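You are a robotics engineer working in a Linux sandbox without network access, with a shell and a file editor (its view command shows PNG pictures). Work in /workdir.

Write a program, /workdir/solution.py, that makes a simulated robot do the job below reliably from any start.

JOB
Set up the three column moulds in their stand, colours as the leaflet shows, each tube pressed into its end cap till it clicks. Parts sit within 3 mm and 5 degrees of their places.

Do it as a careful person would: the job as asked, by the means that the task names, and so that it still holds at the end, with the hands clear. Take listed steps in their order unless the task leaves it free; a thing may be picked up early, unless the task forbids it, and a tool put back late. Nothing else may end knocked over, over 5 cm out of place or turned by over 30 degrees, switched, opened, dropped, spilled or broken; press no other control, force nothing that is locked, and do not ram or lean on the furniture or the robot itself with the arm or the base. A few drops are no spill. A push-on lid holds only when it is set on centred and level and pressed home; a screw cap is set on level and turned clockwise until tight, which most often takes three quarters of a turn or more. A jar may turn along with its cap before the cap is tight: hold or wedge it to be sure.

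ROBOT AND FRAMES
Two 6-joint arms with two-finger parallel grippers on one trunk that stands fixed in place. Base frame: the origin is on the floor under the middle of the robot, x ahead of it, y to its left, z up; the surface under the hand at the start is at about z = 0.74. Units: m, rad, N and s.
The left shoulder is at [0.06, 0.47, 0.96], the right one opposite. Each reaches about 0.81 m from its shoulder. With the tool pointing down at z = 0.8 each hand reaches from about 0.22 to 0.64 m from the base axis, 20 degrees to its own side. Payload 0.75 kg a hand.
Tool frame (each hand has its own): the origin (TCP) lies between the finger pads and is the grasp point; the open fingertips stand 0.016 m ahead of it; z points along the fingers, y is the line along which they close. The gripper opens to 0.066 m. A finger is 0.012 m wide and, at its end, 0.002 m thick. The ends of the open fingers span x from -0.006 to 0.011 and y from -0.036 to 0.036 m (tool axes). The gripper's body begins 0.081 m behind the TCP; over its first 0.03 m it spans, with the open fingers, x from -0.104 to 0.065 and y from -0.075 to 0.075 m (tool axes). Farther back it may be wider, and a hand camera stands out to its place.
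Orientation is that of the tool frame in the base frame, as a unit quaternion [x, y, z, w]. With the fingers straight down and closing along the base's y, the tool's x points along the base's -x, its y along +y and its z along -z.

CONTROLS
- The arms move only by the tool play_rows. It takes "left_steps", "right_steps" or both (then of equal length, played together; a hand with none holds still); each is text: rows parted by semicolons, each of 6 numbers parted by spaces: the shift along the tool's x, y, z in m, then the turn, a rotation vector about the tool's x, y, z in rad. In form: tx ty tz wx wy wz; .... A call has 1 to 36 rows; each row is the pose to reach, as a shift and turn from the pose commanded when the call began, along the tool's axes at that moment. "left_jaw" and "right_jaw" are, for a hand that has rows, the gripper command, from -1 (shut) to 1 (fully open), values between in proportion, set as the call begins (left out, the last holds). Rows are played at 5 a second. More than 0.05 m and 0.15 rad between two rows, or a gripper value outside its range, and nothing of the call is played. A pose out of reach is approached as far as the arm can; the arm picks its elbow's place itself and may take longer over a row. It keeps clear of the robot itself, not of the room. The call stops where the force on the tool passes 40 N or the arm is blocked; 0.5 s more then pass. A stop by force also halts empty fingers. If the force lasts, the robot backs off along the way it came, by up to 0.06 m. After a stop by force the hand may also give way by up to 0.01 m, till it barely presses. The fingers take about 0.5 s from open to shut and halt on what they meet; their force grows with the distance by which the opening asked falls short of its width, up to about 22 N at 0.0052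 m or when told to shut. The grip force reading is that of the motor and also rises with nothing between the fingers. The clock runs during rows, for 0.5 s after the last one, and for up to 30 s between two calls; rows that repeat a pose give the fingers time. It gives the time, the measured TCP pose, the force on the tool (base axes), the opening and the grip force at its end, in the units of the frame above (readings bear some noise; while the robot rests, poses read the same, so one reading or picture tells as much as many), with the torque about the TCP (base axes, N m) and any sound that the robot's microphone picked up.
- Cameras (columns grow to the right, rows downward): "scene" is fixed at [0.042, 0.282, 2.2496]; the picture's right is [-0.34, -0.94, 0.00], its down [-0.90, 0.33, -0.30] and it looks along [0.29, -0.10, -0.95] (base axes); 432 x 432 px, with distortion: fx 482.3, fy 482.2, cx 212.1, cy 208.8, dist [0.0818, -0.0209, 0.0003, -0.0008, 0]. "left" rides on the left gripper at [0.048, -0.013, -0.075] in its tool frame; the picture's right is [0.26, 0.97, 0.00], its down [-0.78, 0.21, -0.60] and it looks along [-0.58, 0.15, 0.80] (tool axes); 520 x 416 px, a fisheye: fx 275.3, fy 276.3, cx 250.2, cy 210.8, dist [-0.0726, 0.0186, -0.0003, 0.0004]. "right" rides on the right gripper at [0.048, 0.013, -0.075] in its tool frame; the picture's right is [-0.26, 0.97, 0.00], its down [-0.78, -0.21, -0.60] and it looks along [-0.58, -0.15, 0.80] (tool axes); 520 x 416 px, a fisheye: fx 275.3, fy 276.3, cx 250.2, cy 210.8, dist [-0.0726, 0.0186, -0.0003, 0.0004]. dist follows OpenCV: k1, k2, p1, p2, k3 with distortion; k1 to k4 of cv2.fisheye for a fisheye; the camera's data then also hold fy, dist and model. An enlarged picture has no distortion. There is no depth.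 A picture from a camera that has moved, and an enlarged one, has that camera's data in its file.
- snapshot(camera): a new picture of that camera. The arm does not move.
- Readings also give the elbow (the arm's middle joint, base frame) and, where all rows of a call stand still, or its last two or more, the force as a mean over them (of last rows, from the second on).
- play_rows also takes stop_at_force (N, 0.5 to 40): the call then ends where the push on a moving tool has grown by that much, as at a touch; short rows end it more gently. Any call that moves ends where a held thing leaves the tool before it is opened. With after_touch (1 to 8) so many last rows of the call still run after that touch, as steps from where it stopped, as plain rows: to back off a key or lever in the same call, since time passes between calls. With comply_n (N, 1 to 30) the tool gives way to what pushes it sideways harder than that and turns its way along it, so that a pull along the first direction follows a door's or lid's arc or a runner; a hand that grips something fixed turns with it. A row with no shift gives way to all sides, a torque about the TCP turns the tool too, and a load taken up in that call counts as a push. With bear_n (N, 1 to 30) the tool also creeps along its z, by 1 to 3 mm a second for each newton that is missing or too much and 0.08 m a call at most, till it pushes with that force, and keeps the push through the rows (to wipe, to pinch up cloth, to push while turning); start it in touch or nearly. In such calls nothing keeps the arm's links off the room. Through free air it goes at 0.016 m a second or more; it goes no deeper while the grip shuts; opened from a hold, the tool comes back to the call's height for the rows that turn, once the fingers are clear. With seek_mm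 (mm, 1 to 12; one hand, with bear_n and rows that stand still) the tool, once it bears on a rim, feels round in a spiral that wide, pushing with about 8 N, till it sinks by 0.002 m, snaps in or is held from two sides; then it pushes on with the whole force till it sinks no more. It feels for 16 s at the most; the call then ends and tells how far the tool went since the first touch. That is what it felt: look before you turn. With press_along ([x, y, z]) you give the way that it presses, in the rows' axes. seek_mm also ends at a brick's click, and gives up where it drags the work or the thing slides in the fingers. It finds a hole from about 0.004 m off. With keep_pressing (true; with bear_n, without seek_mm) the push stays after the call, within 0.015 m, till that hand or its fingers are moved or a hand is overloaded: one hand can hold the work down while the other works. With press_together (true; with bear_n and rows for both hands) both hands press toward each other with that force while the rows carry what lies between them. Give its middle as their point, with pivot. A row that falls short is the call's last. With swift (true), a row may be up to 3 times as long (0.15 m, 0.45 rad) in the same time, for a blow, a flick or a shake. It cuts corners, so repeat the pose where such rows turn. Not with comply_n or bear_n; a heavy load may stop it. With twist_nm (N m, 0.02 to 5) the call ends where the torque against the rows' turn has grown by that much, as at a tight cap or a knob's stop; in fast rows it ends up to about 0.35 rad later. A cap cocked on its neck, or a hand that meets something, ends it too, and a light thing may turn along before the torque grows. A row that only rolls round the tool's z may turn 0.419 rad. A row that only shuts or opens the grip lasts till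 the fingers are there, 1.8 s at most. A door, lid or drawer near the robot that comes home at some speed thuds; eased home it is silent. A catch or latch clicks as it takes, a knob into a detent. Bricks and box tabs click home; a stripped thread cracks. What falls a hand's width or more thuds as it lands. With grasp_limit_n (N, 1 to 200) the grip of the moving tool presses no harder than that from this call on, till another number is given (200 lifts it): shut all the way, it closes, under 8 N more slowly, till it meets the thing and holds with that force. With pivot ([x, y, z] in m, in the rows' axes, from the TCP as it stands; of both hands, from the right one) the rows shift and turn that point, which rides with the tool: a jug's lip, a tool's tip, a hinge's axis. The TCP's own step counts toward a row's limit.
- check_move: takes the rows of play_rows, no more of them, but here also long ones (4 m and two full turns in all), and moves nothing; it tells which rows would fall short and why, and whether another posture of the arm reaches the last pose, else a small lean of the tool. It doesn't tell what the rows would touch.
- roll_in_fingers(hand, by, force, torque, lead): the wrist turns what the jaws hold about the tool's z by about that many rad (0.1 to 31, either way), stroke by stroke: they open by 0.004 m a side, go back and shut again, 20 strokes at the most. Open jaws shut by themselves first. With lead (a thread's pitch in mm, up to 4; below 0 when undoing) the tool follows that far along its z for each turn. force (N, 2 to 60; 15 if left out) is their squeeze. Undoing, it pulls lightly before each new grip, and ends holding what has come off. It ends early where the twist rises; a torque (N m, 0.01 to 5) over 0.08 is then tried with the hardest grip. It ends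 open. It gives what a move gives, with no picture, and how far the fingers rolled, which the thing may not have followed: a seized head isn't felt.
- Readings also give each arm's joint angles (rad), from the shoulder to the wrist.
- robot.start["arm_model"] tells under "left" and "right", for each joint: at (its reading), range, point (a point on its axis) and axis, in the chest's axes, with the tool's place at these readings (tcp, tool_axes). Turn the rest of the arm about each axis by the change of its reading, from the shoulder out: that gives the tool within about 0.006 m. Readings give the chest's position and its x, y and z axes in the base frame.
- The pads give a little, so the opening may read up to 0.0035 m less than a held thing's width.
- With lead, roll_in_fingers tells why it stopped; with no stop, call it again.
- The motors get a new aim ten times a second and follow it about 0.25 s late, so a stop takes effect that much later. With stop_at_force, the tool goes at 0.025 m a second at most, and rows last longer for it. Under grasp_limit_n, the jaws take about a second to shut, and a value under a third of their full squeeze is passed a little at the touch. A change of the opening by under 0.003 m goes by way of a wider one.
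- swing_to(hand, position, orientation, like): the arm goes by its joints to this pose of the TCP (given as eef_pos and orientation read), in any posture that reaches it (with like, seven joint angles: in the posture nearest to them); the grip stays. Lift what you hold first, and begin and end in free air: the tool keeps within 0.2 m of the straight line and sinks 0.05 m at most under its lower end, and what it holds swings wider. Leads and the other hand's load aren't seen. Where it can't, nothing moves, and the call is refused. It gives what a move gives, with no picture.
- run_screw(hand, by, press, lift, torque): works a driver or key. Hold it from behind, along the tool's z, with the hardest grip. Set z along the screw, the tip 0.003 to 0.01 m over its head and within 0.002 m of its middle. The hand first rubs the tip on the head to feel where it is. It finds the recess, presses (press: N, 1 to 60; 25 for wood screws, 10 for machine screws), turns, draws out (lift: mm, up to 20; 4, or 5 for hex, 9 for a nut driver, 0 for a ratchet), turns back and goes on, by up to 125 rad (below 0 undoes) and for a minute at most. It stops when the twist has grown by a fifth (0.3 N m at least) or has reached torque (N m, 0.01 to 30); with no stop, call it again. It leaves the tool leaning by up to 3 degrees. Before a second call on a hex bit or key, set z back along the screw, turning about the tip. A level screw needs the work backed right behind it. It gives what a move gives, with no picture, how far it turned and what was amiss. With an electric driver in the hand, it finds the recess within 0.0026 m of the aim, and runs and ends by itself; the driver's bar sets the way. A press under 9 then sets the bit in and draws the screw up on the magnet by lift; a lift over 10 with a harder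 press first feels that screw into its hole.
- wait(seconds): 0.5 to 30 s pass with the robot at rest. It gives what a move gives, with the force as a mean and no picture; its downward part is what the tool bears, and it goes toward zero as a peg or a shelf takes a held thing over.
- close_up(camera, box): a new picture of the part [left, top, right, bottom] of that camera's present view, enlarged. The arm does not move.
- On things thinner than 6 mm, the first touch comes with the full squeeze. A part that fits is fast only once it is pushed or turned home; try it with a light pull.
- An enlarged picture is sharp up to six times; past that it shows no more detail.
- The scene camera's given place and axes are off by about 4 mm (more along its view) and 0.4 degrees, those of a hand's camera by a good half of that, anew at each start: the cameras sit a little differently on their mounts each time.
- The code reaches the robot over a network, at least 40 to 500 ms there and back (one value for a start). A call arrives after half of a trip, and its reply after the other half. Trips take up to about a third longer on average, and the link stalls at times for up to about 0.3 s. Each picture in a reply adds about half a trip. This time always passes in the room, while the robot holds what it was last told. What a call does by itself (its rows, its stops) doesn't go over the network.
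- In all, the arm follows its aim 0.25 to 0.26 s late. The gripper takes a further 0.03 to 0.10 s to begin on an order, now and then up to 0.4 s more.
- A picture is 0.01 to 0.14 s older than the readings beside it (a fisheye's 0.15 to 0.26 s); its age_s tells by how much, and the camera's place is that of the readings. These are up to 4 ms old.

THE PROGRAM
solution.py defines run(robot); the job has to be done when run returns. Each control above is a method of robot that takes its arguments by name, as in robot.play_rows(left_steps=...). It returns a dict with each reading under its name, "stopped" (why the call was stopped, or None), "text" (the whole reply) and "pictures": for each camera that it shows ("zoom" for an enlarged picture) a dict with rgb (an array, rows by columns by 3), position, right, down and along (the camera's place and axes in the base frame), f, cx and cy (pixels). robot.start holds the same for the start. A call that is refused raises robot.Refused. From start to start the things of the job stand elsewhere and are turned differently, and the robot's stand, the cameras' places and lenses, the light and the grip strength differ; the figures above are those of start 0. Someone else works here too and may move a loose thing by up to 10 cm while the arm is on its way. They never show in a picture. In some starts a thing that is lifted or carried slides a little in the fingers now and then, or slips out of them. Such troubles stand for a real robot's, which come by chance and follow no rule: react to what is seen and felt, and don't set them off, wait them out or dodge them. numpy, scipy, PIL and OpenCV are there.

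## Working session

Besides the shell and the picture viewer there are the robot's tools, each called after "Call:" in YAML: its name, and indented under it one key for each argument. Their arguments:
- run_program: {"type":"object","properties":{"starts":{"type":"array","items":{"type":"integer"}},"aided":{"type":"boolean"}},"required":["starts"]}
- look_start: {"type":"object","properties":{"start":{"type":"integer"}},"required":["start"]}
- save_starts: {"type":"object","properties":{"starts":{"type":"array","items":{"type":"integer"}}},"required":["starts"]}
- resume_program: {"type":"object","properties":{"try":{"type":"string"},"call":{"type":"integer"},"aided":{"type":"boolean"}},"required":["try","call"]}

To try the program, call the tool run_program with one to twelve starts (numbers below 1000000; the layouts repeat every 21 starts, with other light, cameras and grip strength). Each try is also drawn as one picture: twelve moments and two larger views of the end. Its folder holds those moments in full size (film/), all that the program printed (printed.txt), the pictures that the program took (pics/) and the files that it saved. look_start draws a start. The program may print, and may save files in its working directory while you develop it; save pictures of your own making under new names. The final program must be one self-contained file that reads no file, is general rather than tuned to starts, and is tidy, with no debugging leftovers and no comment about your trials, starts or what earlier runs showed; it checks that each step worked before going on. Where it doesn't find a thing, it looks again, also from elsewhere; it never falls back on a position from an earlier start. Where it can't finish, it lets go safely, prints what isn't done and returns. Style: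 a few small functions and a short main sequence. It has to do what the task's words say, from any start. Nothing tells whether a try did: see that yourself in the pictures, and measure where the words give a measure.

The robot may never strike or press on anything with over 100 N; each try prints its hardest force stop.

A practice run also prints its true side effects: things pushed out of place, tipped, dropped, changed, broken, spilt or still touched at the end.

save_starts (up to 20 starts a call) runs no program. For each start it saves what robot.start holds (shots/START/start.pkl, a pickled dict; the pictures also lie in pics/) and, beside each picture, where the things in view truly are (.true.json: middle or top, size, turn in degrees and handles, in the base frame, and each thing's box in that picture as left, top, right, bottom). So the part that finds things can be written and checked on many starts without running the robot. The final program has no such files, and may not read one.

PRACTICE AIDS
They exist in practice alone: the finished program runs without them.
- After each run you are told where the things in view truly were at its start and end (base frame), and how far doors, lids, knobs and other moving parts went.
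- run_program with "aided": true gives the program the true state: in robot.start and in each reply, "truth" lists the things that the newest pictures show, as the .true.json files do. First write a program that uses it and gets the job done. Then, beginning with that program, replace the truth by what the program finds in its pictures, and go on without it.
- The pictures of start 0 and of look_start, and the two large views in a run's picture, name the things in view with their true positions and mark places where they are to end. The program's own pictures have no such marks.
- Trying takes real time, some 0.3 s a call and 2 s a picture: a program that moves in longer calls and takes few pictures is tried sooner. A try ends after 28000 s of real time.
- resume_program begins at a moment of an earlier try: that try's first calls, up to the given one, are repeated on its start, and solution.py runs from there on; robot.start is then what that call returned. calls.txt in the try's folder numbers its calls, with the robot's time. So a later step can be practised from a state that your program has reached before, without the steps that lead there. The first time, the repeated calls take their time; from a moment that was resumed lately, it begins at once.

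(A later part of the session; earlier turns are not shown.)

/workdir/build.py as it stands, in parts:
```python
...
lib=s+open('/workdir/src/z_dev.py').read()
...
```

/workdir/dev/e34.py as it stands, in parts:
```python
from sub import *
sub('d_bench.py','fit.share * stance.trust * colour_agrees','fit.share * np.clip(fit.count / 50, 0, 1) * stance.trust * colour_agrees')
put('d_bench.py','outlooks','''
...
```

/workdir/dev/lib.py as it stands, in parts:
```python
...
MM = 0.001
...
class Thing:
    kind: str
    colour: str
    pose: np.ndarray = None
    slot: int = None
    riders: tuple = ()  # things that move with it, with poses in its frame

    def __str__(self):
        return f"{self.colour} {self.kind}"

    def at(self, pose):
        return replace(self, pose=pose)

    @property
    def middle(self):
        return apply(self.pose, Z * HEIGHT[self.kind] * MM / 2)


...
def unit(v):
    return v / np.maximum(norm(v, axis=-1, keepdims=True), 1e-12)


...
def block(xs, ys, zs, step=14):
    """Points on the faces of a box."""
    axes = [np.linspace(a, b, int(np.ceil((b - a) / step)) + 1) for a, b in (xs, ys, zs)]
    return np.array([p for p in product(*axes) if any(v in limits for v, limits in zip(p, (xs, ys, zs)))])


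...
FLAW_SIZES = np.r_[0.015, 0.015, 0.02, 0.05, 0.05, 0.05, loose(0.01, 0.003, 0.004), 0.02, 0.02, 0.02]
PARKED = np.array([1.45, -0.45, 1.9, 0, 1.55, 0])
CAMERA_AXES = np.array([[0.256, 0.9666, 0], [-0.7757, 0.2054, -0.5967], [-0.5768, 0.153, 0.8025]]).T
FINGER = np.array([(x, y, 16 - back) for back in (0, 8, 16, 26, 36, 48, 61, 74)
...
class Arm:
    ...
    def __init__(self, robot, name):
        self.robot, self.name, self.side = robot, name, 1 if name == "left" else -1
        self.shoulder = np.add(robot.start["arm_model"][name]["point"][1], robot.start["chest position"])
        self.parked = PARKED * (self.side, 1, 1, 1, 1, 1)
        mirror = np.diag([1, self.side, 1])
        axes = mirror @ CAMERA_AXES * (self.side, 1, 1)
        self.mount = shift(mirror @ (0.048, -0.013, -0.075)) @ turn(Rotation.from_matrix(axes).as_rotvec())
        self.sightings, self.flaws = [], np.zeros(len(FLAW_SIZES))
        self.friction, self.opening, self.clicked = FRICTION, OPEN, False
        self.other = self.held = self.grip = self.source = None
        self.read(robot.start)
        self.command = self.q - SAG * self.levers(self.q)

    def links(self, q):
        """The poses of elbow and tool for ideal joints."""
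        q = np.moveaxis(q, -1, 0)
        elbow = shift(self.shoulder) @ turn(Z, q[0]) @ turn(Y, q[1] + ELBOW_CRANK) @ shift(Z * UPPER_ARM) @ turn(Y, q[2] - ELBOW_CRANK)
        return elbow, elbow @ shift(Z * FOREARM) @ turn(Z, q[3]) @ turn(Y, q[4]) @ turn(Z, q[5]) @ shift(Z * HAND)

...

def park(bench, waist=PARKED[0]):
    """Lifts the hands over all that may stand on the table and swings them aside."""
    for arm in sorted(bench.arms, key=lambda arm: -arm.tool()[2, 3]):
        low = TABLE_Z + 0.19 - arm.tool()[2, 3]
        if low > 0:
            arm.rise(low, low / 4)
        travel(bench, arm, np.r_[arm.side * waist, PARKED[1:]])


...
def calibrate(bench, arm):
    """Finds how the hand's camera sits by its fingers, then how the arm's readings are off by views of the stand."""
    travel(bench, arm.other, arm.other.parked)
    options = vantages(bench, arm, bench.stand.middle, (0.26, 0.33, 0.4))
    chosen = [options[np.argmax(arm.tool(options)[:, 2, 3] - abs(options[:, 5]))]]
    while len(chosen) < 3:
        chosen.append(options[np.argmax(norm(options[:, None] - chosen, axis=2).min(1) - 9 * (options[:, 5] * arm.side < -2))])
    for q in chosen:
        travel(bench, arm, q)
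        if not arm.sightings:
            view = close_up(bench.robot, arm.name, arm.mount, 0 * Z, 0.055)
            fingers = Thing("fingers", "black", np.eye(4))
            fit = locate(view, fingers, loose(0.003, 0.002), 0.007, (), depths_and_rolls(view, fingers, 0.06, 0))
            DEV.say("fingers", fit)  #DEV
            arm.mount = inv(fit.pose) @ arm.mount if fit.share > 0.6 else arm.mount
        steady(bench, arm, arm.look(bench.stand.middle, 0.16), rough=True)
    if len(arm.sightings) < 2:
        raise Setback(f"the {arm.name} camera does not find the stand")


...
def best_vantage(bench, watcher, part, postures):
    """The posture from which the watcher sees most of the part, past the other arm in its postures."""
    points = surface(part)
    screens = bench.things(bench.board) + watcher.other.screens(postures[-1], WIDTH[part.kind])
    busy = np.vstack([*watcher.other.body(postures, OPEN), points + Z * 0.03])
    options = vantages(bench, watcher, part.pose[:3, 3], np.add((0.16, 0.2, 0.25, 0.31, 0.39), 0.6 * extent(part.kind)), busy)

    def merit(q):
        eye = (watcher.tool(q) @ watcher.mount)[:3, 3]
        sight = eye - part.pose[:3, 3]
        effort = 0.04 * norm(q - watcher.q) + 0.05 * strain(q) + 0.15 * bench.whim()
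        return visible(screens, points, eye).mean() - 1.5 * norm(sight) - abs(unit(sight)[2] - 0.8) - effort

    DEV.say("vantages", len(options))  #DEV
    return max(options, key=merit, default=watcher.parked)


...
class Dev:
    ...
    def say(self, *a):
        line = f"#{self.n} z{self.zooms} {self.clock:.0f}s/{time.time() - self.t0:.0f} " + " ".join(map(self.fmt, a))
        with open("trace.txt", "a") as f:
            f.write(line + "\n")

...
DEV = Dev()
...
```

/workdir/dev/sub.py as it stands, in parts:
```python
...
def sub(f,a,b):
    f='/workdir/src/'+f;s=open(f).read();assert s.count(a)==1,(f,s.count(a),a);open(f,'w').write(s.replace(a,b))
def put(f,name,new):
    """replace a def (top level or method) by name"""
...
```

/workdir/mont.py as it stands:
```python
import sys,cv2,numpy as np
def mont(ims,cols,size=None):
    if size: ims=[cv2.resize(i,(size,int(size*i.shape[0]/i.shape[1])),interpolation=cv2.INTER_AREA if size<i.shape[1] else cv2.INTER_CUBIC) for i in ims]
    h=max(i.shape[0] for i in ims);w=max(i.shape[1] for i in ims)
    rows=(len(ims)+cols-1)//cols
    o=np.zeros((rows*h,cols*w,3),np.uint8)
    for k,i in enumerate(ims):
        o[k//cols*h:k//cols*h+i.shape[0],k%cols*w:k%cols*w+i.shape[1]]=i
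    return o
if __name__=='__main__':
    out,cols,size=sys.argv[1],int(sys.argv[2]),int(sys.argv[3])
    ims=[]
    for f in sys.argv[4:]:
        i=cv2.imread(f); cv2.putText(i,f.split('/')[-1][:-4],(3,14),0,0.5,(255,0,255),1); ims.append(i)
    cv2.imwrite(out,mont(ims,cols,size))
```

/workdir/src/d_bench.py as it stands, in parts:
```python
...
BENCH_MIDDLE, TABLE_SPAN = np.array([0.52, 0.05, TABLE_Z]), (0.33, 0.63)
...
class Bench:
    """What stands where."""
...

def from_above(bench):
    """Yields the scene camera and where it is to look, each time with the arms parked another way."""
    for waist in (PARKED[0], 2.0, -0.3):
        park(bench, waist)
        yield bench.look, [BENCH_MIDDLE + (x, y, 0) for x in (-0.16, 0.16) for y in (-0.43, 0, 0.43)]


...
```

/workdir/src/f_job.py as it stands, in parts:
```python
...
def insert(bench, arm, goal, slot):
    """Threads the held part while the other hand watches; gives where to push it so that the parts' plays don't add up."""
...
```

Call:
run_program:
  starts: [161,157,98]
  aided: true

```text
start 161: the program ran to its end; ended at 790 s after 149 calls; force stops 0; side effects: none; picture: runs/027_start161/film.png
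truly, at the start (base frame, m): yoke middle [0.397, 0.07, 0.765], turned -90.0 degrees; end cap middle [0.397, 0.285, 0.761], turned -90.0 degrees; pull-through rod middle [0.623, -0.173, 0.824], turned 77.0 degrees; rod guide middle [0.451, -0.261, 0.759], turned 34.0 degrees; end cap middle [0.42, 0.396, 0.761], turned 160.0 degrees; pull-through rod middle [0.555, -0.209, 0.824], turned 115.0 degrees; rod guide middle [0.404, -0.408, 0.75], turned 32.0 degrees; end cap middle [0.394, 0.482, 0.761], turned -178.0 degrees; pull-through rod middle [0.684, -0.447, 0.752], turned 180.0 degrees; rod guide middle [0.336, -0.159, 0.759], turned -170.0 degrees; mould tube middle [0.542, 0.285, 0.804], turned 90.0 degrees; mould tube middle [0.542, 0.371, 0.804], turned 90.0 degrees; mould tube middle [0.533, 0.558, 0.795], turned -20.0 degrees; column mould board middle [0.482, 0.07, 0.749], turned -90.0 degrees; column stand middle [0.552, 0.07, 0.793], turned -90.0 degrees
truly, at the end (base frame, m): yoke middle [0.397, 0.07, 0.765], turned -90.0 degrees; end cap middle [0.397, 0.285, 0.761], turned -90.0 degrees; pull-through rod middle [0.623, -0.173, 0.824], turned 77.0 degrees; rod guide middle [0.451, -0.261, 0.759], turned 34.0 degrees; end cap middle [0.42, 0.396, 0.761], turned 160.0 degrees; pull-through rod middle [0.555, -0.209, 0.824], turned 115.0 degrees; rod guide middle [0.404, -0.408, 0.75], turned 32.0 degrees; end cap middle [0.394, 0.482, 0.761], turned -178.0 degrees; pull-through rod middle [0.684, -0.447, 0.752], turned 180.0 degrees; rod guide middle [0.336, -0.159, 0.759], turned -170.0 degrees; mould tube middle [0.542, 0.285, 0.804], turned 90.0 degrees; mould tube middle [0.542, 0.371, 0.804], turned 90.0 degrees; mould tube middle [0.533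, 0.558, 0.795], turned -20.0 degrees

start 157: the program ran to its end; ended at 815 s after 177 calls; force stops 0; side effects: none; picture: runs/027_start157/film.png
truly, at the start (base frame, m): yoke middle [0.447, 0.07, 0.765], turned -90.0 degrees; end cap middle [0.447, 0.285, 0.761], turned -90.0 degrees; pull-through rod middle [0.556, -0.411, 0.815], turned 51.0 degrees; rod guide middle [0.427, -0.423, 0.75], turned 137.0 degrees; end cap middle [0.447, 0.371, 0.761], turned -90.0 degrees; pull-through rod middle [0.526, -0.137, 0.824], turned -98.0 degrees; rod guide middle [0.372, -0.271, 0.757], turned -104.0 degrees; end cap middle [0.481, 0.498, 0.761], turned 36.0 degrees; pull-through rod middle [0.663, -0.122, 0.824], turned 77.0 degrees; rod guide middle [0.36, 0.019, 0.754], turned 72.0 degrees; mould tube middle [0.585, 0.273, 0.804], turned -83.0 degrees; mould tube middle [0.592, 0.371, 0.804], turned 90.0 degrees; mould tube middle [0.613, 0.458, 0.804], turned -77.0 degrees; column mould board middle [0.532, 0.07, 0.749], turned -90.0 degrees; column stand middle [0.602, 0.07, 0.793], turned -90.0 degrees
truly, at the end (base frame, m): yoke middle [0.447, 0.07, 0.765], turned -90.0 degrees; end cap middle [0.447, 0.285, 0.761], turned -90.0 degrees; pull-through rod middle [0.556, -0.411, 0.815], turned 51.0 degrees; rod guide middle [0.427, -0.423, 0.75], turned 137.0 degrees; end cap middle [0.447, 0.371, 0.761], turned -90.0 degrees; pull-through rod middle [0.526, -0.137, 0.824], turned -98.0 degrees; rod guide middle [0.372, -0.271, 0.757], turned -104.0 degrees; end cap middle [0.481, 0.498, 0.761], turned 36.0 degrees; pull-through rod middle [0.663, -0.122, 0.824], turned 77.0 degrees; rod guide middle [0.36, 0.019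, 0.754], turned 72.0 degrees; mould tube middle [0.585, 0.273, 0.804], turned -83.0 degrees; mould tube middle [0.592, 0.371, 0.804], turned 90.0 degrees; mould tube middle [0.613, 0.458, 0.804], turned -77.0 degrees; column mould board middle [0.532, 0.07, 0.749], turned -90.0 degrees; column stand middle [0.602, 0.07, 0.793], turned -90.0 degrees

start 98: the program ran to its end; ended at 267 s after 79 calls; force stops 0; side effects: none; picture: runs/027_start98/film.png
truly, at the start (base frame, m): yoke middle [0.397, 0.07, 0.765], turned -90.0 degrees; end cap middle [0.397, 0.285, 0.761], turned -90.0 degrees; pull-through rod middle [0.623, -0.173, 0.824], turned 77.0 degrees; rod guide middle [0.451, -0.261, 0.759], turned 34.0 degrees; end cap middle [0.42, 0.396, 0.761], turned 160.0 degrees; pull-through rod middle [0.555, -0.209, 0.824], turned 115.0 degrees; rod guide middle [0.404, -0.408, 0.75], turned 32.0 degrees; end cap middle [0.394, 0.482, 0.761], turned -178.0 degrees; pull-through rod middle [0.684, -0.447, 0.752], turned 180.0 degrees; rod guide middle [0.336, -0.159, 0.759], turned -170.0 degrees; mould tube middle [0.542, 0.285, 0.804], turned 90.0 degrees; mould tube middle [0.542, 0.371, 0.804], turned 90.0 degrees; mould tube middle [0.533, 0.558, 0.795], turned -20.0 degrees; column mould board middle [0.482, 0.07, 0.749], turned -90.0 degrees; column stand middle [0.552, 0.07, 0.793], turned -90.0 degrees; leaflet middle [0.755, 0.121, 0.873], turned -88.0 degrees
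truly, at the end (base frame, m): yoke middle [0.397, 0.07, 0.765], turned -90.0 degrees; end cap middle [0.397, 0.285, 0.761], turned -90.0 degrees; pull-through rod middle [0.623, -0.173, 0.824], turned 77.0 degrees; rod guide middle [0.451, -0.261, 0.759], turned 34.0 degrees; end cap middle [0.42, 0.396, 0.761], turned 160.0 degrees; pull-through rod middle [0.555, -0.209, 0.824], turned 115.0 degrees; rod guide middle [0.404, -0.408, 0.75], turned 32.0 degrees; end cap middle [0.394, 0.482, 0.761], turned -178.0 degrees; pull-through rod middle [0.684, -0.447, 0.752], turned 180.0 degrees; rod guide middle [0.336, -0.159, 0.759], turned -170.0 degrees; mould tube middle [0.542, 0.285, 0.804], turned 90.0 degrees; mould tube middle [0.542, 0.371, 0.804], turned 90.0 degrees; mould tube middle [0.533, 0.558, 0.795], turned -20.0 degrees
```

```bash
cd /workdir && for s in 161 157 98; do echo == $s; grep "SURVEY\|READ\|LEAFLET\| leaflet \[\|Error" runs/027_start$s/trace.txt | cut -c1-150; done
```

```text
== 161
#70 z68 13s/741 SURVEY missing white tube purple rod
#85 z81 512s/843 SURVEY missing
#111 z90 690s/911 leaflet [[-0.0, -0.0, -0.0], [-0.01, -0.01, -0.01], [0.03, 0.03, 0.31]]
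#111 z90 690s/911 READ none
#114 z91 696s/914 leaflet [[0.18, 0.01, 0.01], [-0.01, -0.01, -0.01], [0.19, 0.06, 0.03]]
#114 z91 696s/914 READ none
#117 z92 711s/920 leaflet [[-0.0, -0.0, 0.0], [-0.03, -0.01, -0.01], [0.13, 0.03, 0.02]]
#117 z92 711s/920 READ none
#121 z93 725s/927 leaflet [[0.0, 0.0, 0.0], [0.0, 0.0, 0.0], [0.0, 0.0, 0.0]]
#121 z93 725s/927 READ none
#123 z94 730s/929 leaflet [[-0.02, -0.11, -0.17], [-0.07, -0.07, -0.08], [0.3, 0.31, 0.31]]
#123 z94 730s/929 READ none
#125 z95 734s/932 leaflet [[0.45, -0.12, -0.24], [-0.28, 0.34, -0.26], [0.41, 0.41, 0.79]]
#125 z95 734s/932 READ ['purple', 'teal', 'yellow']
#127 z96 738s/934 leaflet [[0.47, -0.12, -0.08], [-0.29, 0.35, -0.1], [0.44, 0.44, 0.8]]
#127 z96 738s/934 READ ['purple', 'teal', 'yellow']
#130 z97 749s/939 leaflet [[-0.03, -0.01, -0.02], [-0.01, -0.02, 0.0], [0.29, 0.07, 0.08]]
#130 z97 749s/939 READ none
#132 z98 754s/942 leaflet [[0.22, -0.04, -0.07], [-0.05, 0.15, -0.02], [0.41, 0.39, 0.54]]
#132 z98 754s/942 READ none
#134 z99 758s/944 leaflet [[0.44, -0.04, -0.22], [-0.23, 0.4, -0.15], [0.4, 0.38, 0.75]]
#134 z99 758s/944 READ ['purple', 'teal', 'yellow']
#136 z100 763s/946 leaflet [[0.31, 0.12, -0.2], [-0.23, 0.24, -0.12], [0.41, 0.4, 0.67]]
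#136 z100 763s/946 READ none
#149 z111 774s/977 SURVEY missing
#149 z111 774s/977 LEAFLET (721.1 134.3 879.0 t58.9) (710.8 247.4 878.7 t59.0)
== 157
#36 z34 13s/273 SURVEY missing white tube
#56 z52 191s/448 SURVEY missing white tube
#76 z70 327s/655 SURVEY missing white tube
#113 z90 574s/877 SURVEY missing white tube
#116 z92 680s/883 SURVEY missing
#118 z93 686s/885 leaflet [[0.45, -0.15, -0.25], [-0.23, 0.46, -0.22], [0.43, 0.43, 0.79]]
#118 z93 686s/885 READ ['purple', 'teal', 'yellow']
#121 z94 691s/888 leaflet [[0.46, -0.15, -0.25], [-0.23, 0.45, -0.22], [0.42, 0.43, 0.79]]
#121 z94 691s/888 READ ['purple', 'teal', 'yellow']
#124 z95 706s/894 leaflet [[0.46, -0.16, -0.25], [-0.23, 0.46, -0.22], [0.43, 0.43, 0.79]]
#124 z95 706s/894 READ ['purple', 'teal', 'yellow']
#128 z96 721s/901 leaflet [[0.0, 0.0, 0.0], [0.0, 0.0, 0.0], [0.0, 0.0, 0.0]]
#128 z96 721s/901 READ none
#130 z97 725s/903 leaflet [[0.0, 0.0, 0.0], [0.0, 0.0, 0.0], [0.0, 0.0, 0.0]]
#130 z97 725s/903 READ none
#132 z98 728s/906 leaflet [[0.24, -0.24, -0.26], [0.25, 0.11, -0.21], [0.4, 0.72, 0.62]]
#132 z98 728s/906 READ none
#134 z99 732s/908 leaflet [[-0.07, -0.25, -0.14], [0.3, -0.17, -0.13], [0.42, 0.75, 0.44]]
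#134 z99 732s/908 READ none
#137 z100 744s/913 leaflet [[-0.06, -0.06, -0.06], [0.03, 0.03, 0.03], [0.24, 0.09, 0.09]]
#137 z100 744s/913 READ none
#139 z101 748s/915 leaflet [[-0.04, -0.06, -0.07], [0.06, 0.06, 0.07], [0.03, 0.07, 0.07]]
#139 z101 748s/915 READ none
#141 z102 752s/918 leaflet [[0.46, -0.15, -0.27], [-0.18, 0.52, -0.17], [0.4, 0.41, 0.81]]
#141 z102 752s/918 READ ['purple', 'teal', 'yellow']
#143 z103 755s/919 leaflet [[0.45, -0.15, -0.27], [-0.17, 0.45, -0.12], [0.4, 0.41, 1.32]]
#143 z103 755s/919 READ ['purple', 'teal', 'yellow']
#156 z114 767s/950 SURVEY missing white leaflet
#165 z122 786s/970 SURVEY missing white leaflet
#177 z133 800s/998 SURVEY missing
#177 z133 800s/998 LEAFLET (827.4 62.1 879.7 t59.6) (820.4 71.4 880.8 t58.4)
== 98
#25 z23 13s/119 SURVEY missing
#49 z32 183s/195 leaflet [[0.45, -0.14, -0.24], [-0.26, 0.39, -0.23], [0.41, 0.41, 0.8]]
#49 z32 183s/195 READ ['purple', 'teal', 'yellow']
#52 z33 188s/198 leaflet [[0.45, -0.14, -0.24], [-0.26, 0.39, -0.23], [0.41, 0.41, 0.8]]
#52 z33 188s/198 READ ['purple', 'teal', 'yellow']
#55 z34 202s/207 leaflet [[0.45, -0.13, -0.24], [-0.26, 0.39, -0.23], [0.41, 0.41, 0.8]]
#55 z34 202s/207 READ ['purple', 'teal', 'yellow']
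#59 z35 218s/215 leaflet [[-0.1, -0.24, -0.06], [0.23, -0.2, 0.0], [0.36, 0.66, 0.39]]
#59 z35 218s/215 READ none
#61 z36 221s/218 leaflet [[-0.02, -0.02, -0.01], [0.02, 0.02, 0.02], [0.04, 0.05, 0.06]]
#61 z36 221s/218 READ none
#63 z37 225s/220 leaflet [[-0.02, -0.15, -0.15], [0.03, 0.0, -0.15], [0.06, 0.74, 0.41]]
#63 z37 225s/220 READ none
#65 z38 228s/223 leaflet [[-0.05, -0.22, -0.06], [0.36, -0.18, -0.03], [0.39, 0.73, 0.39]]
#65 z38 228s/223 READ none
#68 z39 239s/229 leaflet [[-0.05, -0.04, -0.05], [0.0, 0.0, 0.0], [0.12, 0.11, 0.11]]
#68 z39 239s/229 READ none
#70 z40 243s/232 leaflet [[0.36, -0.12, -0.24], [-0.22, 0.25, -0.21], [0.4, 0.4, 0.69]]
#70 z40 243s/232 READ ['purple', 'teal', 'yellow']
#72 z41 247s/235 leaflet [[0.45, -0.12, -0.24], [-0.2, 0.43, -0.2], [0.39, 0.4, 0.78]]
#72 z41 247s/235 READ ['purple', 'teal', 'yellow']
#74 z42 250s/237 leaflet [[0.47, -0.13, -0.23], [-0.22, 0.46, -0.2], [0.4, 0.41, 0.79]]
#74 z42 250s/237 READ ['purple', 'teal', 'yellow']
#79 z45 264s/252 SURVEY missing
#79 z45 264s/252 LEAFLET (729.1 111.7 879.9 t60.0) (725.9 125.3 879.3 t58.3)
```

Call:
save_starts:
  starts: [1000,1001,1002,1003,1004,1005,1006,1007,1008,1009,1010,1011,1012,1013,1014,1015,1016,1017,1018,1019]

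```text
shots/1000: start.pkl, pics/000_scene.true.json, pics/000_right.true.json, pics/000_left.true.json
shots/1001: start.pkl, pics/000_scene.true.json, pics/000_right.true.json, pics/000_left.true.json
shots/1002: start.pkl, pics/000_scene.true.json, pics/000_right.true.json, pics/000_left.true.json
shots/1003: start.pkl, pics/000_scene.true.json, pics/000_right.true.json, pics/000_left.true.json
shots/1004: start.pkl, pics/000_scene.true.json, pics/000_right.true.json, pics/000_left.true.json
shots/1005: start.pkl, pics/000_scene.true.json, pics/000_right.true.json, pics/000_left.true.json
shots/1006: start.pkl, pics/000_scene.true.json, pics/000_right.true.json, pics/000_left.true.json
shots/1007: start.pkl, pics/000_scene.true.json, pics/000_right.true.json, pics/000_left.true.json
shots/1008: start.pkl, pics/000_scene.true.json, pics/000_right.true.json, pics/000_left.true.json
shots/1009: start.pkl, pics/000_scene.true.json, pics/000_right.true.json, pics/000_left.true.json
shots/1010: start.pkl, pics/000_scene.true.json, pics/000_right.true.json, pics/000_left.true.json
shots/1011: start.pkl, pics/000_scene.true.json, pics/000_right.true.json, pics/000_left.true.json
shots/1012: start.pkl, pics/000_scene.true.json, pics/000_right.true.json, pics/000_left.true.json
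shots/1013: start.pkl, pics/000_scene.true.json, pics/000_right.true.json, pics/000_left.true.json
shots/1014: start.pkl, pics/000_scene.true.json, pics/000_right.true.json, pics/000_left.true.json
shots/1015: start.pkl, pics/000_scene.true.json, pics/000_right.true.json, pics/000_left.true.json
shots/1016: start.pkl, pics/000_scene.true.json, pics/000_right.true.json, pics/000_left.true.json
shots/1017: start.pkl, pics/000_scene.true.json, pics/000_right.true.json, pics/000_left.true.json
shots/1018: start.pkl, pics/000_scene.true.json, pics/000_right.true.json, pics/000_left.true.json
shots/1019: start.pkl, pics/000_scene.true.json, pics/000_right.true.json, pics/000_left.true.json
```

Call:
save_starts:
  starts: [1020,1021,1022,1023,1024,1025,1026,1027,1028,1029,1030,1031,1032,1033,1034,1035,1036,1037,1038,1039]

```text
shots/1020: start.pkl, pics/000_scene.true.json, pics/000_right.true.json, pics/000_left.true.json
shots/1021: start.pkl, pics/000_scene.true.json, pics/000_right.true.json, pics/000_left.true.json
shots/1022: start.pkl, pics/000_scene.true.json, pics/000_right.true.json, pics/000_left.true.json
shots/1023: start.pkl, pics/000_scene.true.json, pics/000_right.true.json, pics/000_left.true.json
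shots/1024: start.pkl, pics/000_scene.true.json, pics/000_right.true.json, pics/000_left.true.json
shots/1025: start.pkl, pics/000_scene.true.json, pics/000_right.true.json, pics/000_left.true.json
shots/1026: start.pkl, pics/000_scene.true.json, pics/000_right.true.json, pics/000_left.true.json
shots/1027: start.pkl, pics/000_scene.true.json, pics/000_right.true.json, pics/000_left.true.json
shots/1028: start.pkl, pics/000_scene.true.json, pics/000_right.true.json, pics/000_left.true.json
shots/1029: start.pkl, pics/000_scene.true.json, pics/000_right.true.json, pics/000_left.true.json
shots/1030: start.pkl, pics/000_scene.true.json, pics/000_right.true.json, pics/000_left.true.json
shots/1031: start.pkl, pics/000_scene.true.json, pics/000_right.true.json, pics/000_left.true.json
shots/1032: start.pkl, pics/000_scene.true.json, pics/000_right.true.json, pics/000_left.true.json
shots/1033: start.pkl, pics/000_scene.true.json, pics/000_right.true.json, pics/000_left.true.json
shots/1034: start.pkl, pics/000_scene.true.json, pics/000_right.true.json, pics/000_left.true.json
shots/1035: start.pkl, pics/000_scene.true.json, pics/000_right.true.json, pics/000_left.true.json
shots/1036: start.pkl, pics/000_scene.true.json, pics/000_right.true.json, pics/000_left.true.json
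shots/1037: start.pkl, pics/000_scene.true.json, pics/000_right.true.json, pics/000_left.true.json
shots/1038: start.pkl, pics/000_scene.true.json, pics/000_right.true.json, pics/000_left.true.json
shots/1039: start.pkl, pics/000_scene.true.json, pics/000_right.true.json, pics/000_left.true.json
```

Call:
save_starts:
  starts: [1040,1041,1042,1043,1044,1045,1046,1047,1048,1049,1050,1051,1052,1053,1054,1055,1056,1057,1058,1059]

```text
shots/1040: start.pkl, pics/000_scene.true.json, pics/000_right.true.json, pics/000_left.true.json
shots/1041: start.pkl, pics/000_scene.true.json, pics/000_right.true.json, pics/000_left.true.json
shots/1042: start.pkl, pics/000_scene.true.json, pics/000_right.true.json, pics/000_left.true.json
shots/1043: start.pkl, pics/000_scene.true.json, pics/000_right.true.json, pics/000_left.true.json
shots/1044: start.pkl, pics/000_scene.true.json, pics/000_right.true.json, pics/000_left.true.json
shots/1045: start.pkl, pics/000_scene.true.json, pics/000_right.true.json, pics/000_left.true.json
shots/1046: start.pkl, pics/000_scene.true.json, pics/000_right.true.json, pics/000_left.true.json
shots/1047: start.pkl, pics/000_scene.true.json, pics/000_right.true.json, pics/000_left.true.json
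shots/1048: start.pkl, pics/000_scene.true.json, pics/000_right.true.json, pics/000_left.true.json
shots/1049: start.pkl, pics/000_scene.true.json, pics/000_right.true.json, pics/000_left.true.json
shots/1050: start.pkl, pics/000_scene.true.json, pics/000_right.true.json, pics/000_left.true.json
shots/1051: start.pkl, pics/000_scene.true.json, pics/000_right.true.json, pics/000_left.true.json
shots/1052: start.pkl, pics/000_scene.true.json, pics/000_right.true.json, pics/000_left.true.json
shots/1053: start.pkl, pics/000_scene.true.json, pics/000_right.true.json, pics/000_left.true.json
shots/1054: start.pkl, pics/000_scene.true.json, pics/000_right.true.json, pics/000_left.true.json
shots/1055: start.pkl, pics/000_scene.true.json, pics/000_right.true.json, pics/000_left.true.json
shots/1056: start.pkl, pics/000_scene.true.json, pics/000_right.true.json, pics/000_left.true.json
shots/1057: start.pkl, pics/000_scene.true.json, pics/000_right.true.json, pics/000_left.true.json
shots/1058: start.pkl, pics/000_scene.true.json, pics/000_right.true.json, pics/000_left.true.json
shots/1059: start.pkl, pics/000_scene.true.json, pics/000_right.true.json, pics/000_left.true.json
```

Call:
save_starts:
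  starts: [1060,1064,1065,1067,1081,1085,1086,1088,1102,1106,1107,1109,1123,1127,1128,1130,1144,1148,1149,1151]

```text
shots/1060: start.pkl, pics/000_scene.true.json, pics/000_right.true.json, pics/000_left.true.json
shots/1064: start.pkl, pics/000_scene.true.json, pics/000_right.true.json, pics/000_left.true.json
shots/1065: start.pkl, pics/000_scene.true.json, pics/000_right.true.json, pics/000_left.true.json
shots/1067: start.pkl, pics/000_scene.true.json, pics/000_right.true.json, pics/000_left.true.json
shots/1081: start.pkl, pics/000_scene.true.json, pics/000_right.true.json, pics/000_left.true.json
shots/1085: start.pkl, pics/000_scene.true.json, pics/000_right.true.json, pics/000_left.true.json
shots/1086: start.pkl, pics/000_scene.true.json, pics/000_right.true.json, pics/000_left.true.json
shots/1088: start.pkl, pics/000_scene.true.json, pics/000_right.true.json, pics/000_left.true.json
shots/1102: start.pkl, pics/000_scene.true.json, pics/000_right.true.json, pics/000_left.true.json
shots/1106: start.pkl, pics/000_scene.true.json, pics/000_right.true.json, pics/000_left.true.json
shots/1107: start.pkl, pics/000_scene.true.json, pics/000_right.true.json, pics/000_left.true.json
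shots/1109: start.pkl, pics/000_scene.true.json, pics/000_right.true.json, pics/000_left.true.json
shots/1123: start.pkl, pics/000_scene.true.json, pics/000_right.true.json, pics/000_left.true.json
shots/1127: start.pkl, pics/000_scene.true.json, pics/000_right.true.json, pics/000_left.true.json
shots/1128: start.pkl, pics/000_scene.true.json, pics/000_right.true.json, pics/000_left.true.json
shots/1130: start.pkl, pics/000_scene.true.json, pics/000_right.true.json, pics/000_left.true.json
shots/1144: start.pkl, pics/000_scene.true.json, pics/000_right.true.json, pics/000_left.true.json
shots/1148: start.pkl, pics/000_scene.true.json, pics/000_right.true.json, pics/000_left.true.json
shots/1149: start.pkl, pics/000_scene.true.json, pics/000_right.true.json, pics/000_left.true.json
shots/1151: start.pkl, pics/000_scene.true.json, pics/000_right.true.json, pics/000_left.true.json
```

Call:
save_starts:
  starts: [1061,1062,1063,1066,1068,1069,1070,1071,1072,1073,1074,1075,1076,1077,1078,1079,1080,1169,1170,1190]

```text
shots/1061: start.pkl, pics/000_scene.true.json, pics/000_right.true.json, pics/000_left.true.json
shots/1062: start.pkl, pics/000_scene.true.json, pics/000_right.true.json, pics/000_left.true.json
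shots/1063: start.pkl, pics/000_scene.true.json, pics/000_right.true.json, pics/000_left.true.json
shots/1066: start.pkl, pics/000_scene.true.json, pics/000_right.true.json, pics/000_left.true.json
shots/1068: start.pkl, pics/000_scene.true.json, pics/000_right.true.json, pics/000_left.true.json
shots/1069: start.pkl, pics/000_scene.true.json, pics/000_right.true.json, pics/000_left.true.json
shots/1070: start.pkl, pics/000_scene.true.json, pics/000_right.true.json, pics/000_left.true.json
shots/1071: start.pkl, pics/000_scene.true.json, pics/000_right.true.json, pics/000_left.true.json
shots/1072: start.pkl, pics/000_scene.true.json, pics/000_right.true.json, pics/000_left.true.json
shots/1073: start.pkl, pics/000_scene.true.json, pics/000_right.true.json, pics/000_left.true.json
shots/1074: start.pkl, pics/000_scene.true.json, pics/000_right.true.json, pics/000_left.true.json
shots/1075: start.pkl, pics/000_scene.true.json, pics/000_right.true.json, pics/000_left.true.json
shots/1076: start.pkl, pics/000_scene.true.json, pics/000_right.true.json, pics/000_left.true.json
shots/1077: start.pkl, pics/000_scene.true.json, pics/000_right.true.json, pics/000_left.true.json
shots/1078: start.pkl, pics/000_scene.true.json, pics/000_right.true.json, pics/000_left.true.json
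shots/1079: start.pkl, pics/000_scene.true.json, pics/000_right.true.json, pics/000_left.true.json
shots/1080: start.pkl, pics/000_scene.true.json, pics/000_right.true.json, pics/000_left.true.json
shots/1169: start.pkl, pics/000_scene.true.json, pics/000_right.true.json, pics/000_left.true.json
shots/1170: start.pkl, pics/000_scene.true.json, pics/000_right.true.json, pics/000_left.true.json
shots/1190: start.pkl, pics/000_scene.true.json, pics/000_right.true.json, pics/000_left.true.json
```

```bash
cd /workdir && cat > dev/cams2.py <<'E'
import glob,pickle,re,numpy as np,cv2,sys
sys.path.insert(0,'/workdir')
from mont import mont
S=[]
for f in glob.glob('/workdir/shots/1???/start.pkl'):
    n=int(re.findall(r'(\d+)/start.pkl',f)[0]);P=pickle.load(open(f,'rb'))['pictures'];p=P['scene']
    v=np.array(p['position'])-(.5,.05,.75);ang=np.degrees(np.arccos(v[2]/np.linalg.norm(v)))
    S.append((ang,n,p['position'],p['f']/np.linalg.norm(v),p['rgb']))
S.sort(key=lambda s:-s[0]);ims=[]
print(len(S),'least px/m',sorted((round(s[3]),s[1]) for s in S)[:5])
for a,n,pos,z,rgb in S[:20]:
    print(n,n%21,'%.0f'%a,np.round(pos,2),round(z));im=rgb[...,::-1].copy();cv2.putText(im,str(n),(3,20),0,.7,(255,0,255),2);ims.append(im)
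cv2.imwrite('/tmp/m.png',mont(ims[:15],5,310))
E
python3 dev/cams2.py
```

```text
100 least px/m [(227, 1055), (250, 1079), (254, 1064), (255, 1077), (260, 1065)]
1054 4 58 [-0.66  1.23  1.78] 303
1149 15 57 [-0.21  0.75  1.41] 309
1044 15 55 [ 0.18 -0.83  1.42] 447
1073 2 54 [0.   0.94 1.48] 332
1080 9 49 [0.3  0.88 1.5 ] 356
1006 19 46 [-0.1   0.99  1.82] 361
1169 14 42 [-0.56  0.9   2.26] 290
1127 14 38 [-0.17  0.78  2.04] 328
1043 14 34 [-0.01 -0.72  2.11] 347
1088 17 33 [-0.01  0.46  1.74] 311
1076 5 32 [0.01 0.67 2.03] 348
1065 15 26 [-0.04  0.13  1.87] 260
1052 2 25 [0.03 0.32 1.9 ] 263
1023 15 25 [0.07 0.34 1.87] 300
1031 2 24 [-0.12 -0.14  2.2 ] 300
1077 6 24 [ 0.07 -0.2   1.89] 255
1026 18 24 [0.02 0.14 1.87] 291
1151 17 24 [ 0.06 -0.14  1.86] 303
1028 20 24 [0.02 0.12 1.87] 286
1030 1 23 [0.07 0.5  2.2 ] 334
```

View /tmp/m.png

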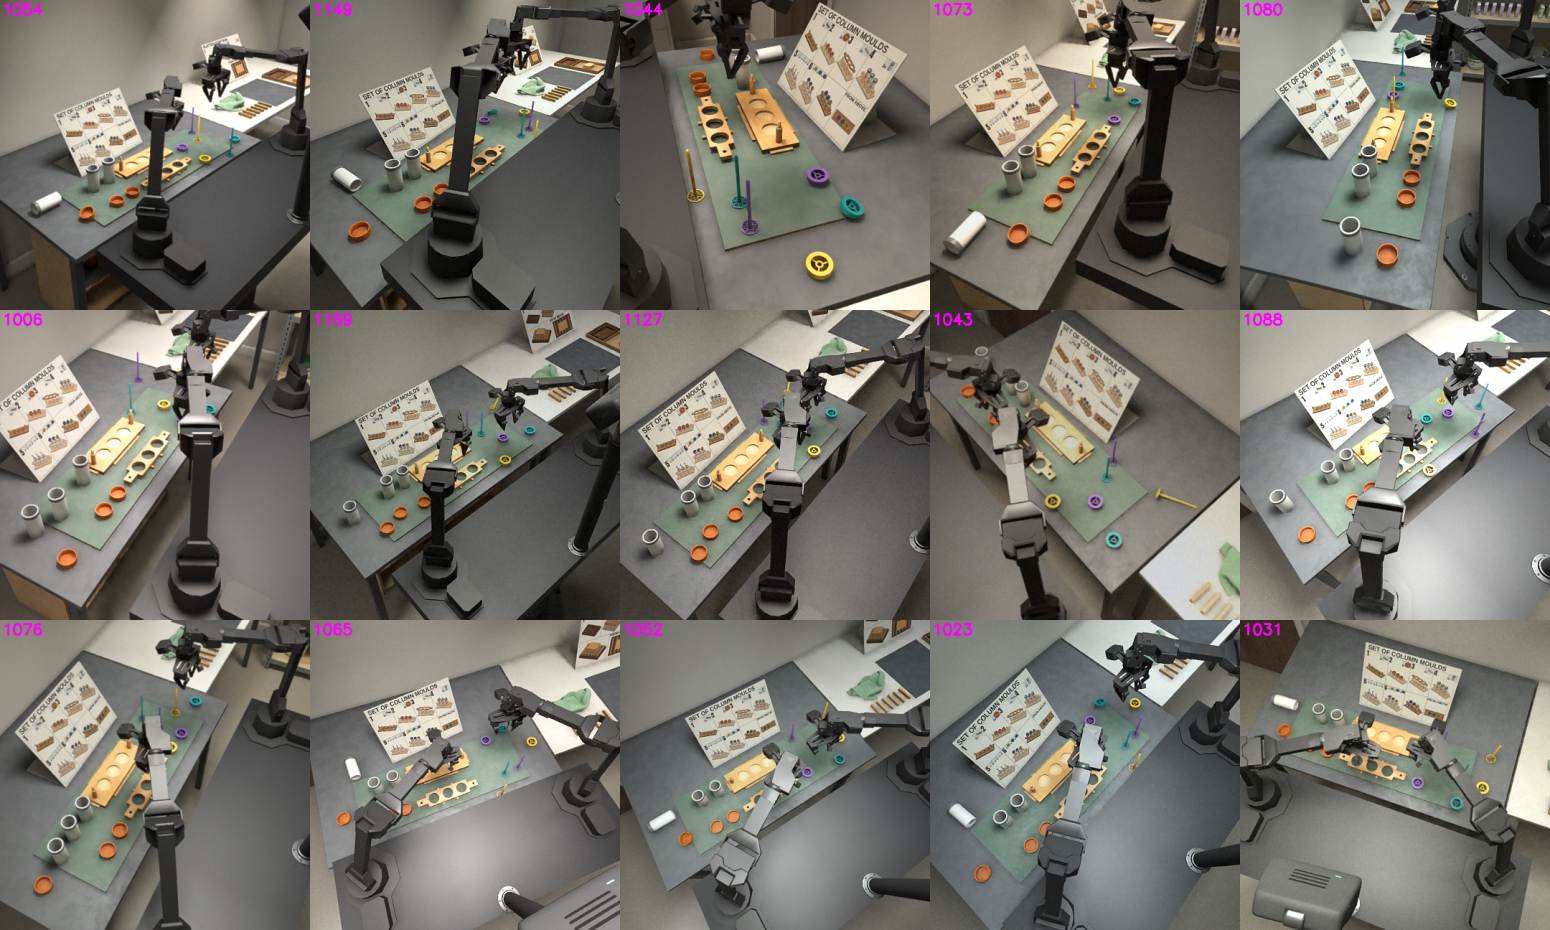

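```bash
cd /workdir && export OMP_NUM_THREADS=1 && python3 - <<'E'
import sys; sys.path.insert(0,'dev')
from sub import *
put('d_bench.py','from_above','''def in_sight(bench, spots, waist):
    """Which of the spots the scene camera sees past the arms when they are parked at that waist angle."""
    eye, postures = bench.camera[:3, 3], {arm: arm.parked(waist) for arm in bench.arms}
    body = np.vstack([p for arm, q in postures.items() for p in (arm.body(q), np.linspace(arm.shoulder, arm.links(q)[0][:3, 3]))])
    return norm(np.cross(unit(spots - eye)[:, None], body - eye), axis=2).min(1) > 0.04


def from_above(bench):
    """Yields the scene camera and where it is to look, each time with the arms parked off what they hid before."""
    spots = BENCH_MIDDLE + block((-220, 220), (-520, 520), (0, 0), 40) * MM
    sights, unseen = {waist: in_sight(bench, spots, waist) for waist in WAISTS}, np.ones(len(spots))
    for _ in range(3):
        waist = max(sights, key=lambda waist: unseen @ sights[waist])
        unseen[sights.pop(waist)] *= 0.125
        DEV.say("waist", waist, (unseen == 1).mean().round(2))  #DEV
        park(bench, waist)
        yield bench.look, [BENCH_MIDDLE + (x, y, 0) for x in (-0.16, 0.16) for y in (-0.43, 0, 0.43)]
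''')
sub('c_arm.py','''PARKED = np.array([1.45, -0.45, 1.9, 0, 1.55, 0])
''','''WAISTS = (1.45, 2.0, 2.6, -0.3, -0.9, -1.45)  # how far outward a parked arm may be turned, the usual first
''')
sub('c_arm.py','''        self.parked = PARKED * (self.side, 1, 1, 1, 1, 1)
''','')
sub('c_arm.py','''    @property
    def inward(self):''','''    def parked(self, waist=WAISTS[0]):
        return np.array([self.side * waist, -0.45, 1.9, 0, 1.55, 0])

    @property
    def inward(self):''')
sub('e_plan.py','waist=PARKED[0]','waist=WAISTS[0]')
sub('e_plan.py','np.r_[arm.side * waist, PARKED[1:]]','arm.parked(waist)')
E
sed -i 's/other\.parked)/other.parked())/; s/watcher\.parked)/watcher.parked())/' src/*.py; grep -n "parked\|PARKED" src/*.py | cut -c1-140; python3 build.py dev; cd dev; cat > w1.py <<'E'
from ld import *
import lib,re,collections
lib.park=lambda *a:None
S={}
for f in glob.glob('/workdir/shots/*/start.pkl')+glob.glob('/workdir/runs/*/start.pkl'): S[int(re.findall(r'(\d+)/start.pkl',f)[0])]=f
C=collections.Counter()
for n,f in sorted(S.items()):
    class R: start=pickle.load(open(f,'rb'))
    b=Bench(R);o=[];DEV.say=lambda _,w,u:o.append((w,float(u)));list(from_above(b))
    C[tuple(w for w,u in o)]+=1
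    if o[0][0]!=1.45 or o[0][1]>0.02: print(n,b.camera[:3,3].round(2).tolist(),o,'usual %.2f'%(1-in_sight(b,BENCH_MIDDLE + block((-220, 220), (-520, 520), (0, 0), 40) * MM,1.45).mean()))
print(C);print(R.start['arm_model']['left']['range'])
E
python3 w1.py
```

```text
src/c_arm.py:12:WAISTS = (1.45, 2.0, 2.6, -0.3, -0.9, -1.45)  # how far outward a parked arm may be turned, the usual first
src/c_arm.py:53:    def parked(self, waist=WAISTS[0]):
src/d_bench.py:178:    """Which of the spots the scene camera sees past the arms when they are parked at that waist angle."""
src/d_bench.py:179:    eye, postures = bench.camera[:3, 3], {arm: arm.parked(waist) for arm in bench.arms}
src/d_bench.py:185:    """Yields the scene camera and where it is to look, each time with the arms parked off what they hid before."""
src/e_plan.py:171:        travel(bench, arm, arm.parked(waist))
src/e_plan.py:188:    travel(bench, arm.other, arm.other.parked())
src/f_job.py:19:    return max(options, key=merit, default=watcher.parked())
src/f_job.py:184:        travel(bench, arm.other, arm.other.parked())
src/f_job.py:208:            travel(bench, arm.other, arm.other.parked())
1444 lines
15 [-0.31, -0.88, 2.28] [(2.0, 0.06), (2.6, 0.05), (1.45, 0.04)] usual 0.09
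56 [-0.14, 0.69, 2.11] [(2.0, 0.02), (1.45, 0.01), (-1.45, 0.01)] usual 0.03
78 [-0.46, 0.84, 2.29] [(2.6, 0.1), (2.0, 0.09), (-0.3, 0.08)] usual 0.20
88 [-0.09, -1.01, 2.31] [(2.0, 0.0), (1.45, 0.0), (2.6, 0.0)] usual 0.01
98 [0.12, -0.87, 1.5] [(2.0, 0.0), (-1.45, 0.0), (1.45, 0.0)] usual 0.09
119 [-0.16, 0.87, 1.98] [(2.0, 0.06), (2.6, 0.06), (1.45, 0.04)] usual 0.15
161 [-1.07, 1.42, 2.14] [(-0.3, 0.24), (-0.9, 0.2), (-1.45, 0.17)] usual 0.51
1006 [-0.1, 0.99, 1.82] [(2.0, 0.08), (-1.45, 0.07), (1.45, 0.06)] usual 0.25
1054 [-0.66, 1.23, 1.78] [(-0.9, 0.3), (-0.3, 0.26), (2.0, 0.23)] usual 0.62
1073 [0.0, 0.94, 1.48] [(2.0, 0.04), (-1.45, 0.04), (-0.3, 0.03)] usual 0.82
1127 [-0.17, 0.78, 2.04] [(2.0, 0.05), (1.45, 0.03), (2.6, 0.03)] usual 0.10
1149 [-0.21, 0.75, 1.41] [(-0.9, 0.48), (-0.3, 0.41), (-1.45, 0.34)] usual 0.68
1169 [-0.56, 0.9, 2.26] [(2.6, 0.14), (2.0, 0.12), (-0.3, 0.12)] usual 0.30
Counter({(1.45, 2.0, 2.6): 194, (2.0, 2.6, 1.45): 2, (2.6, 2.0, -0.3): 2, (2.0, 1.45, 2.6): 2, (2.0, -1.45, 1.45): 2, (2.0, 1.45, -1.45): 1, (-0.3, -0.9, -1.45): 1, (-0.9, -0.3, 2.0): 1, (2.0, -1.45, -0.3): 1, (1.45, 2.0, -1.45): 1, (-0.9, -0.3, -1.45): 1})
[[-3.05433, 3.05433], [-1.81514, 1.22173], [0.0, 0.0], [0.03491, 3.10669], [-3.05433, 3.05433], [-1.8326, 2.19911], [-3.05433, 3.05433]]
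```

```bash
cd /workdir && rm -rf /tmp/src_028 && cp -r src /tmp/src_028
```

```text
(no output)
```

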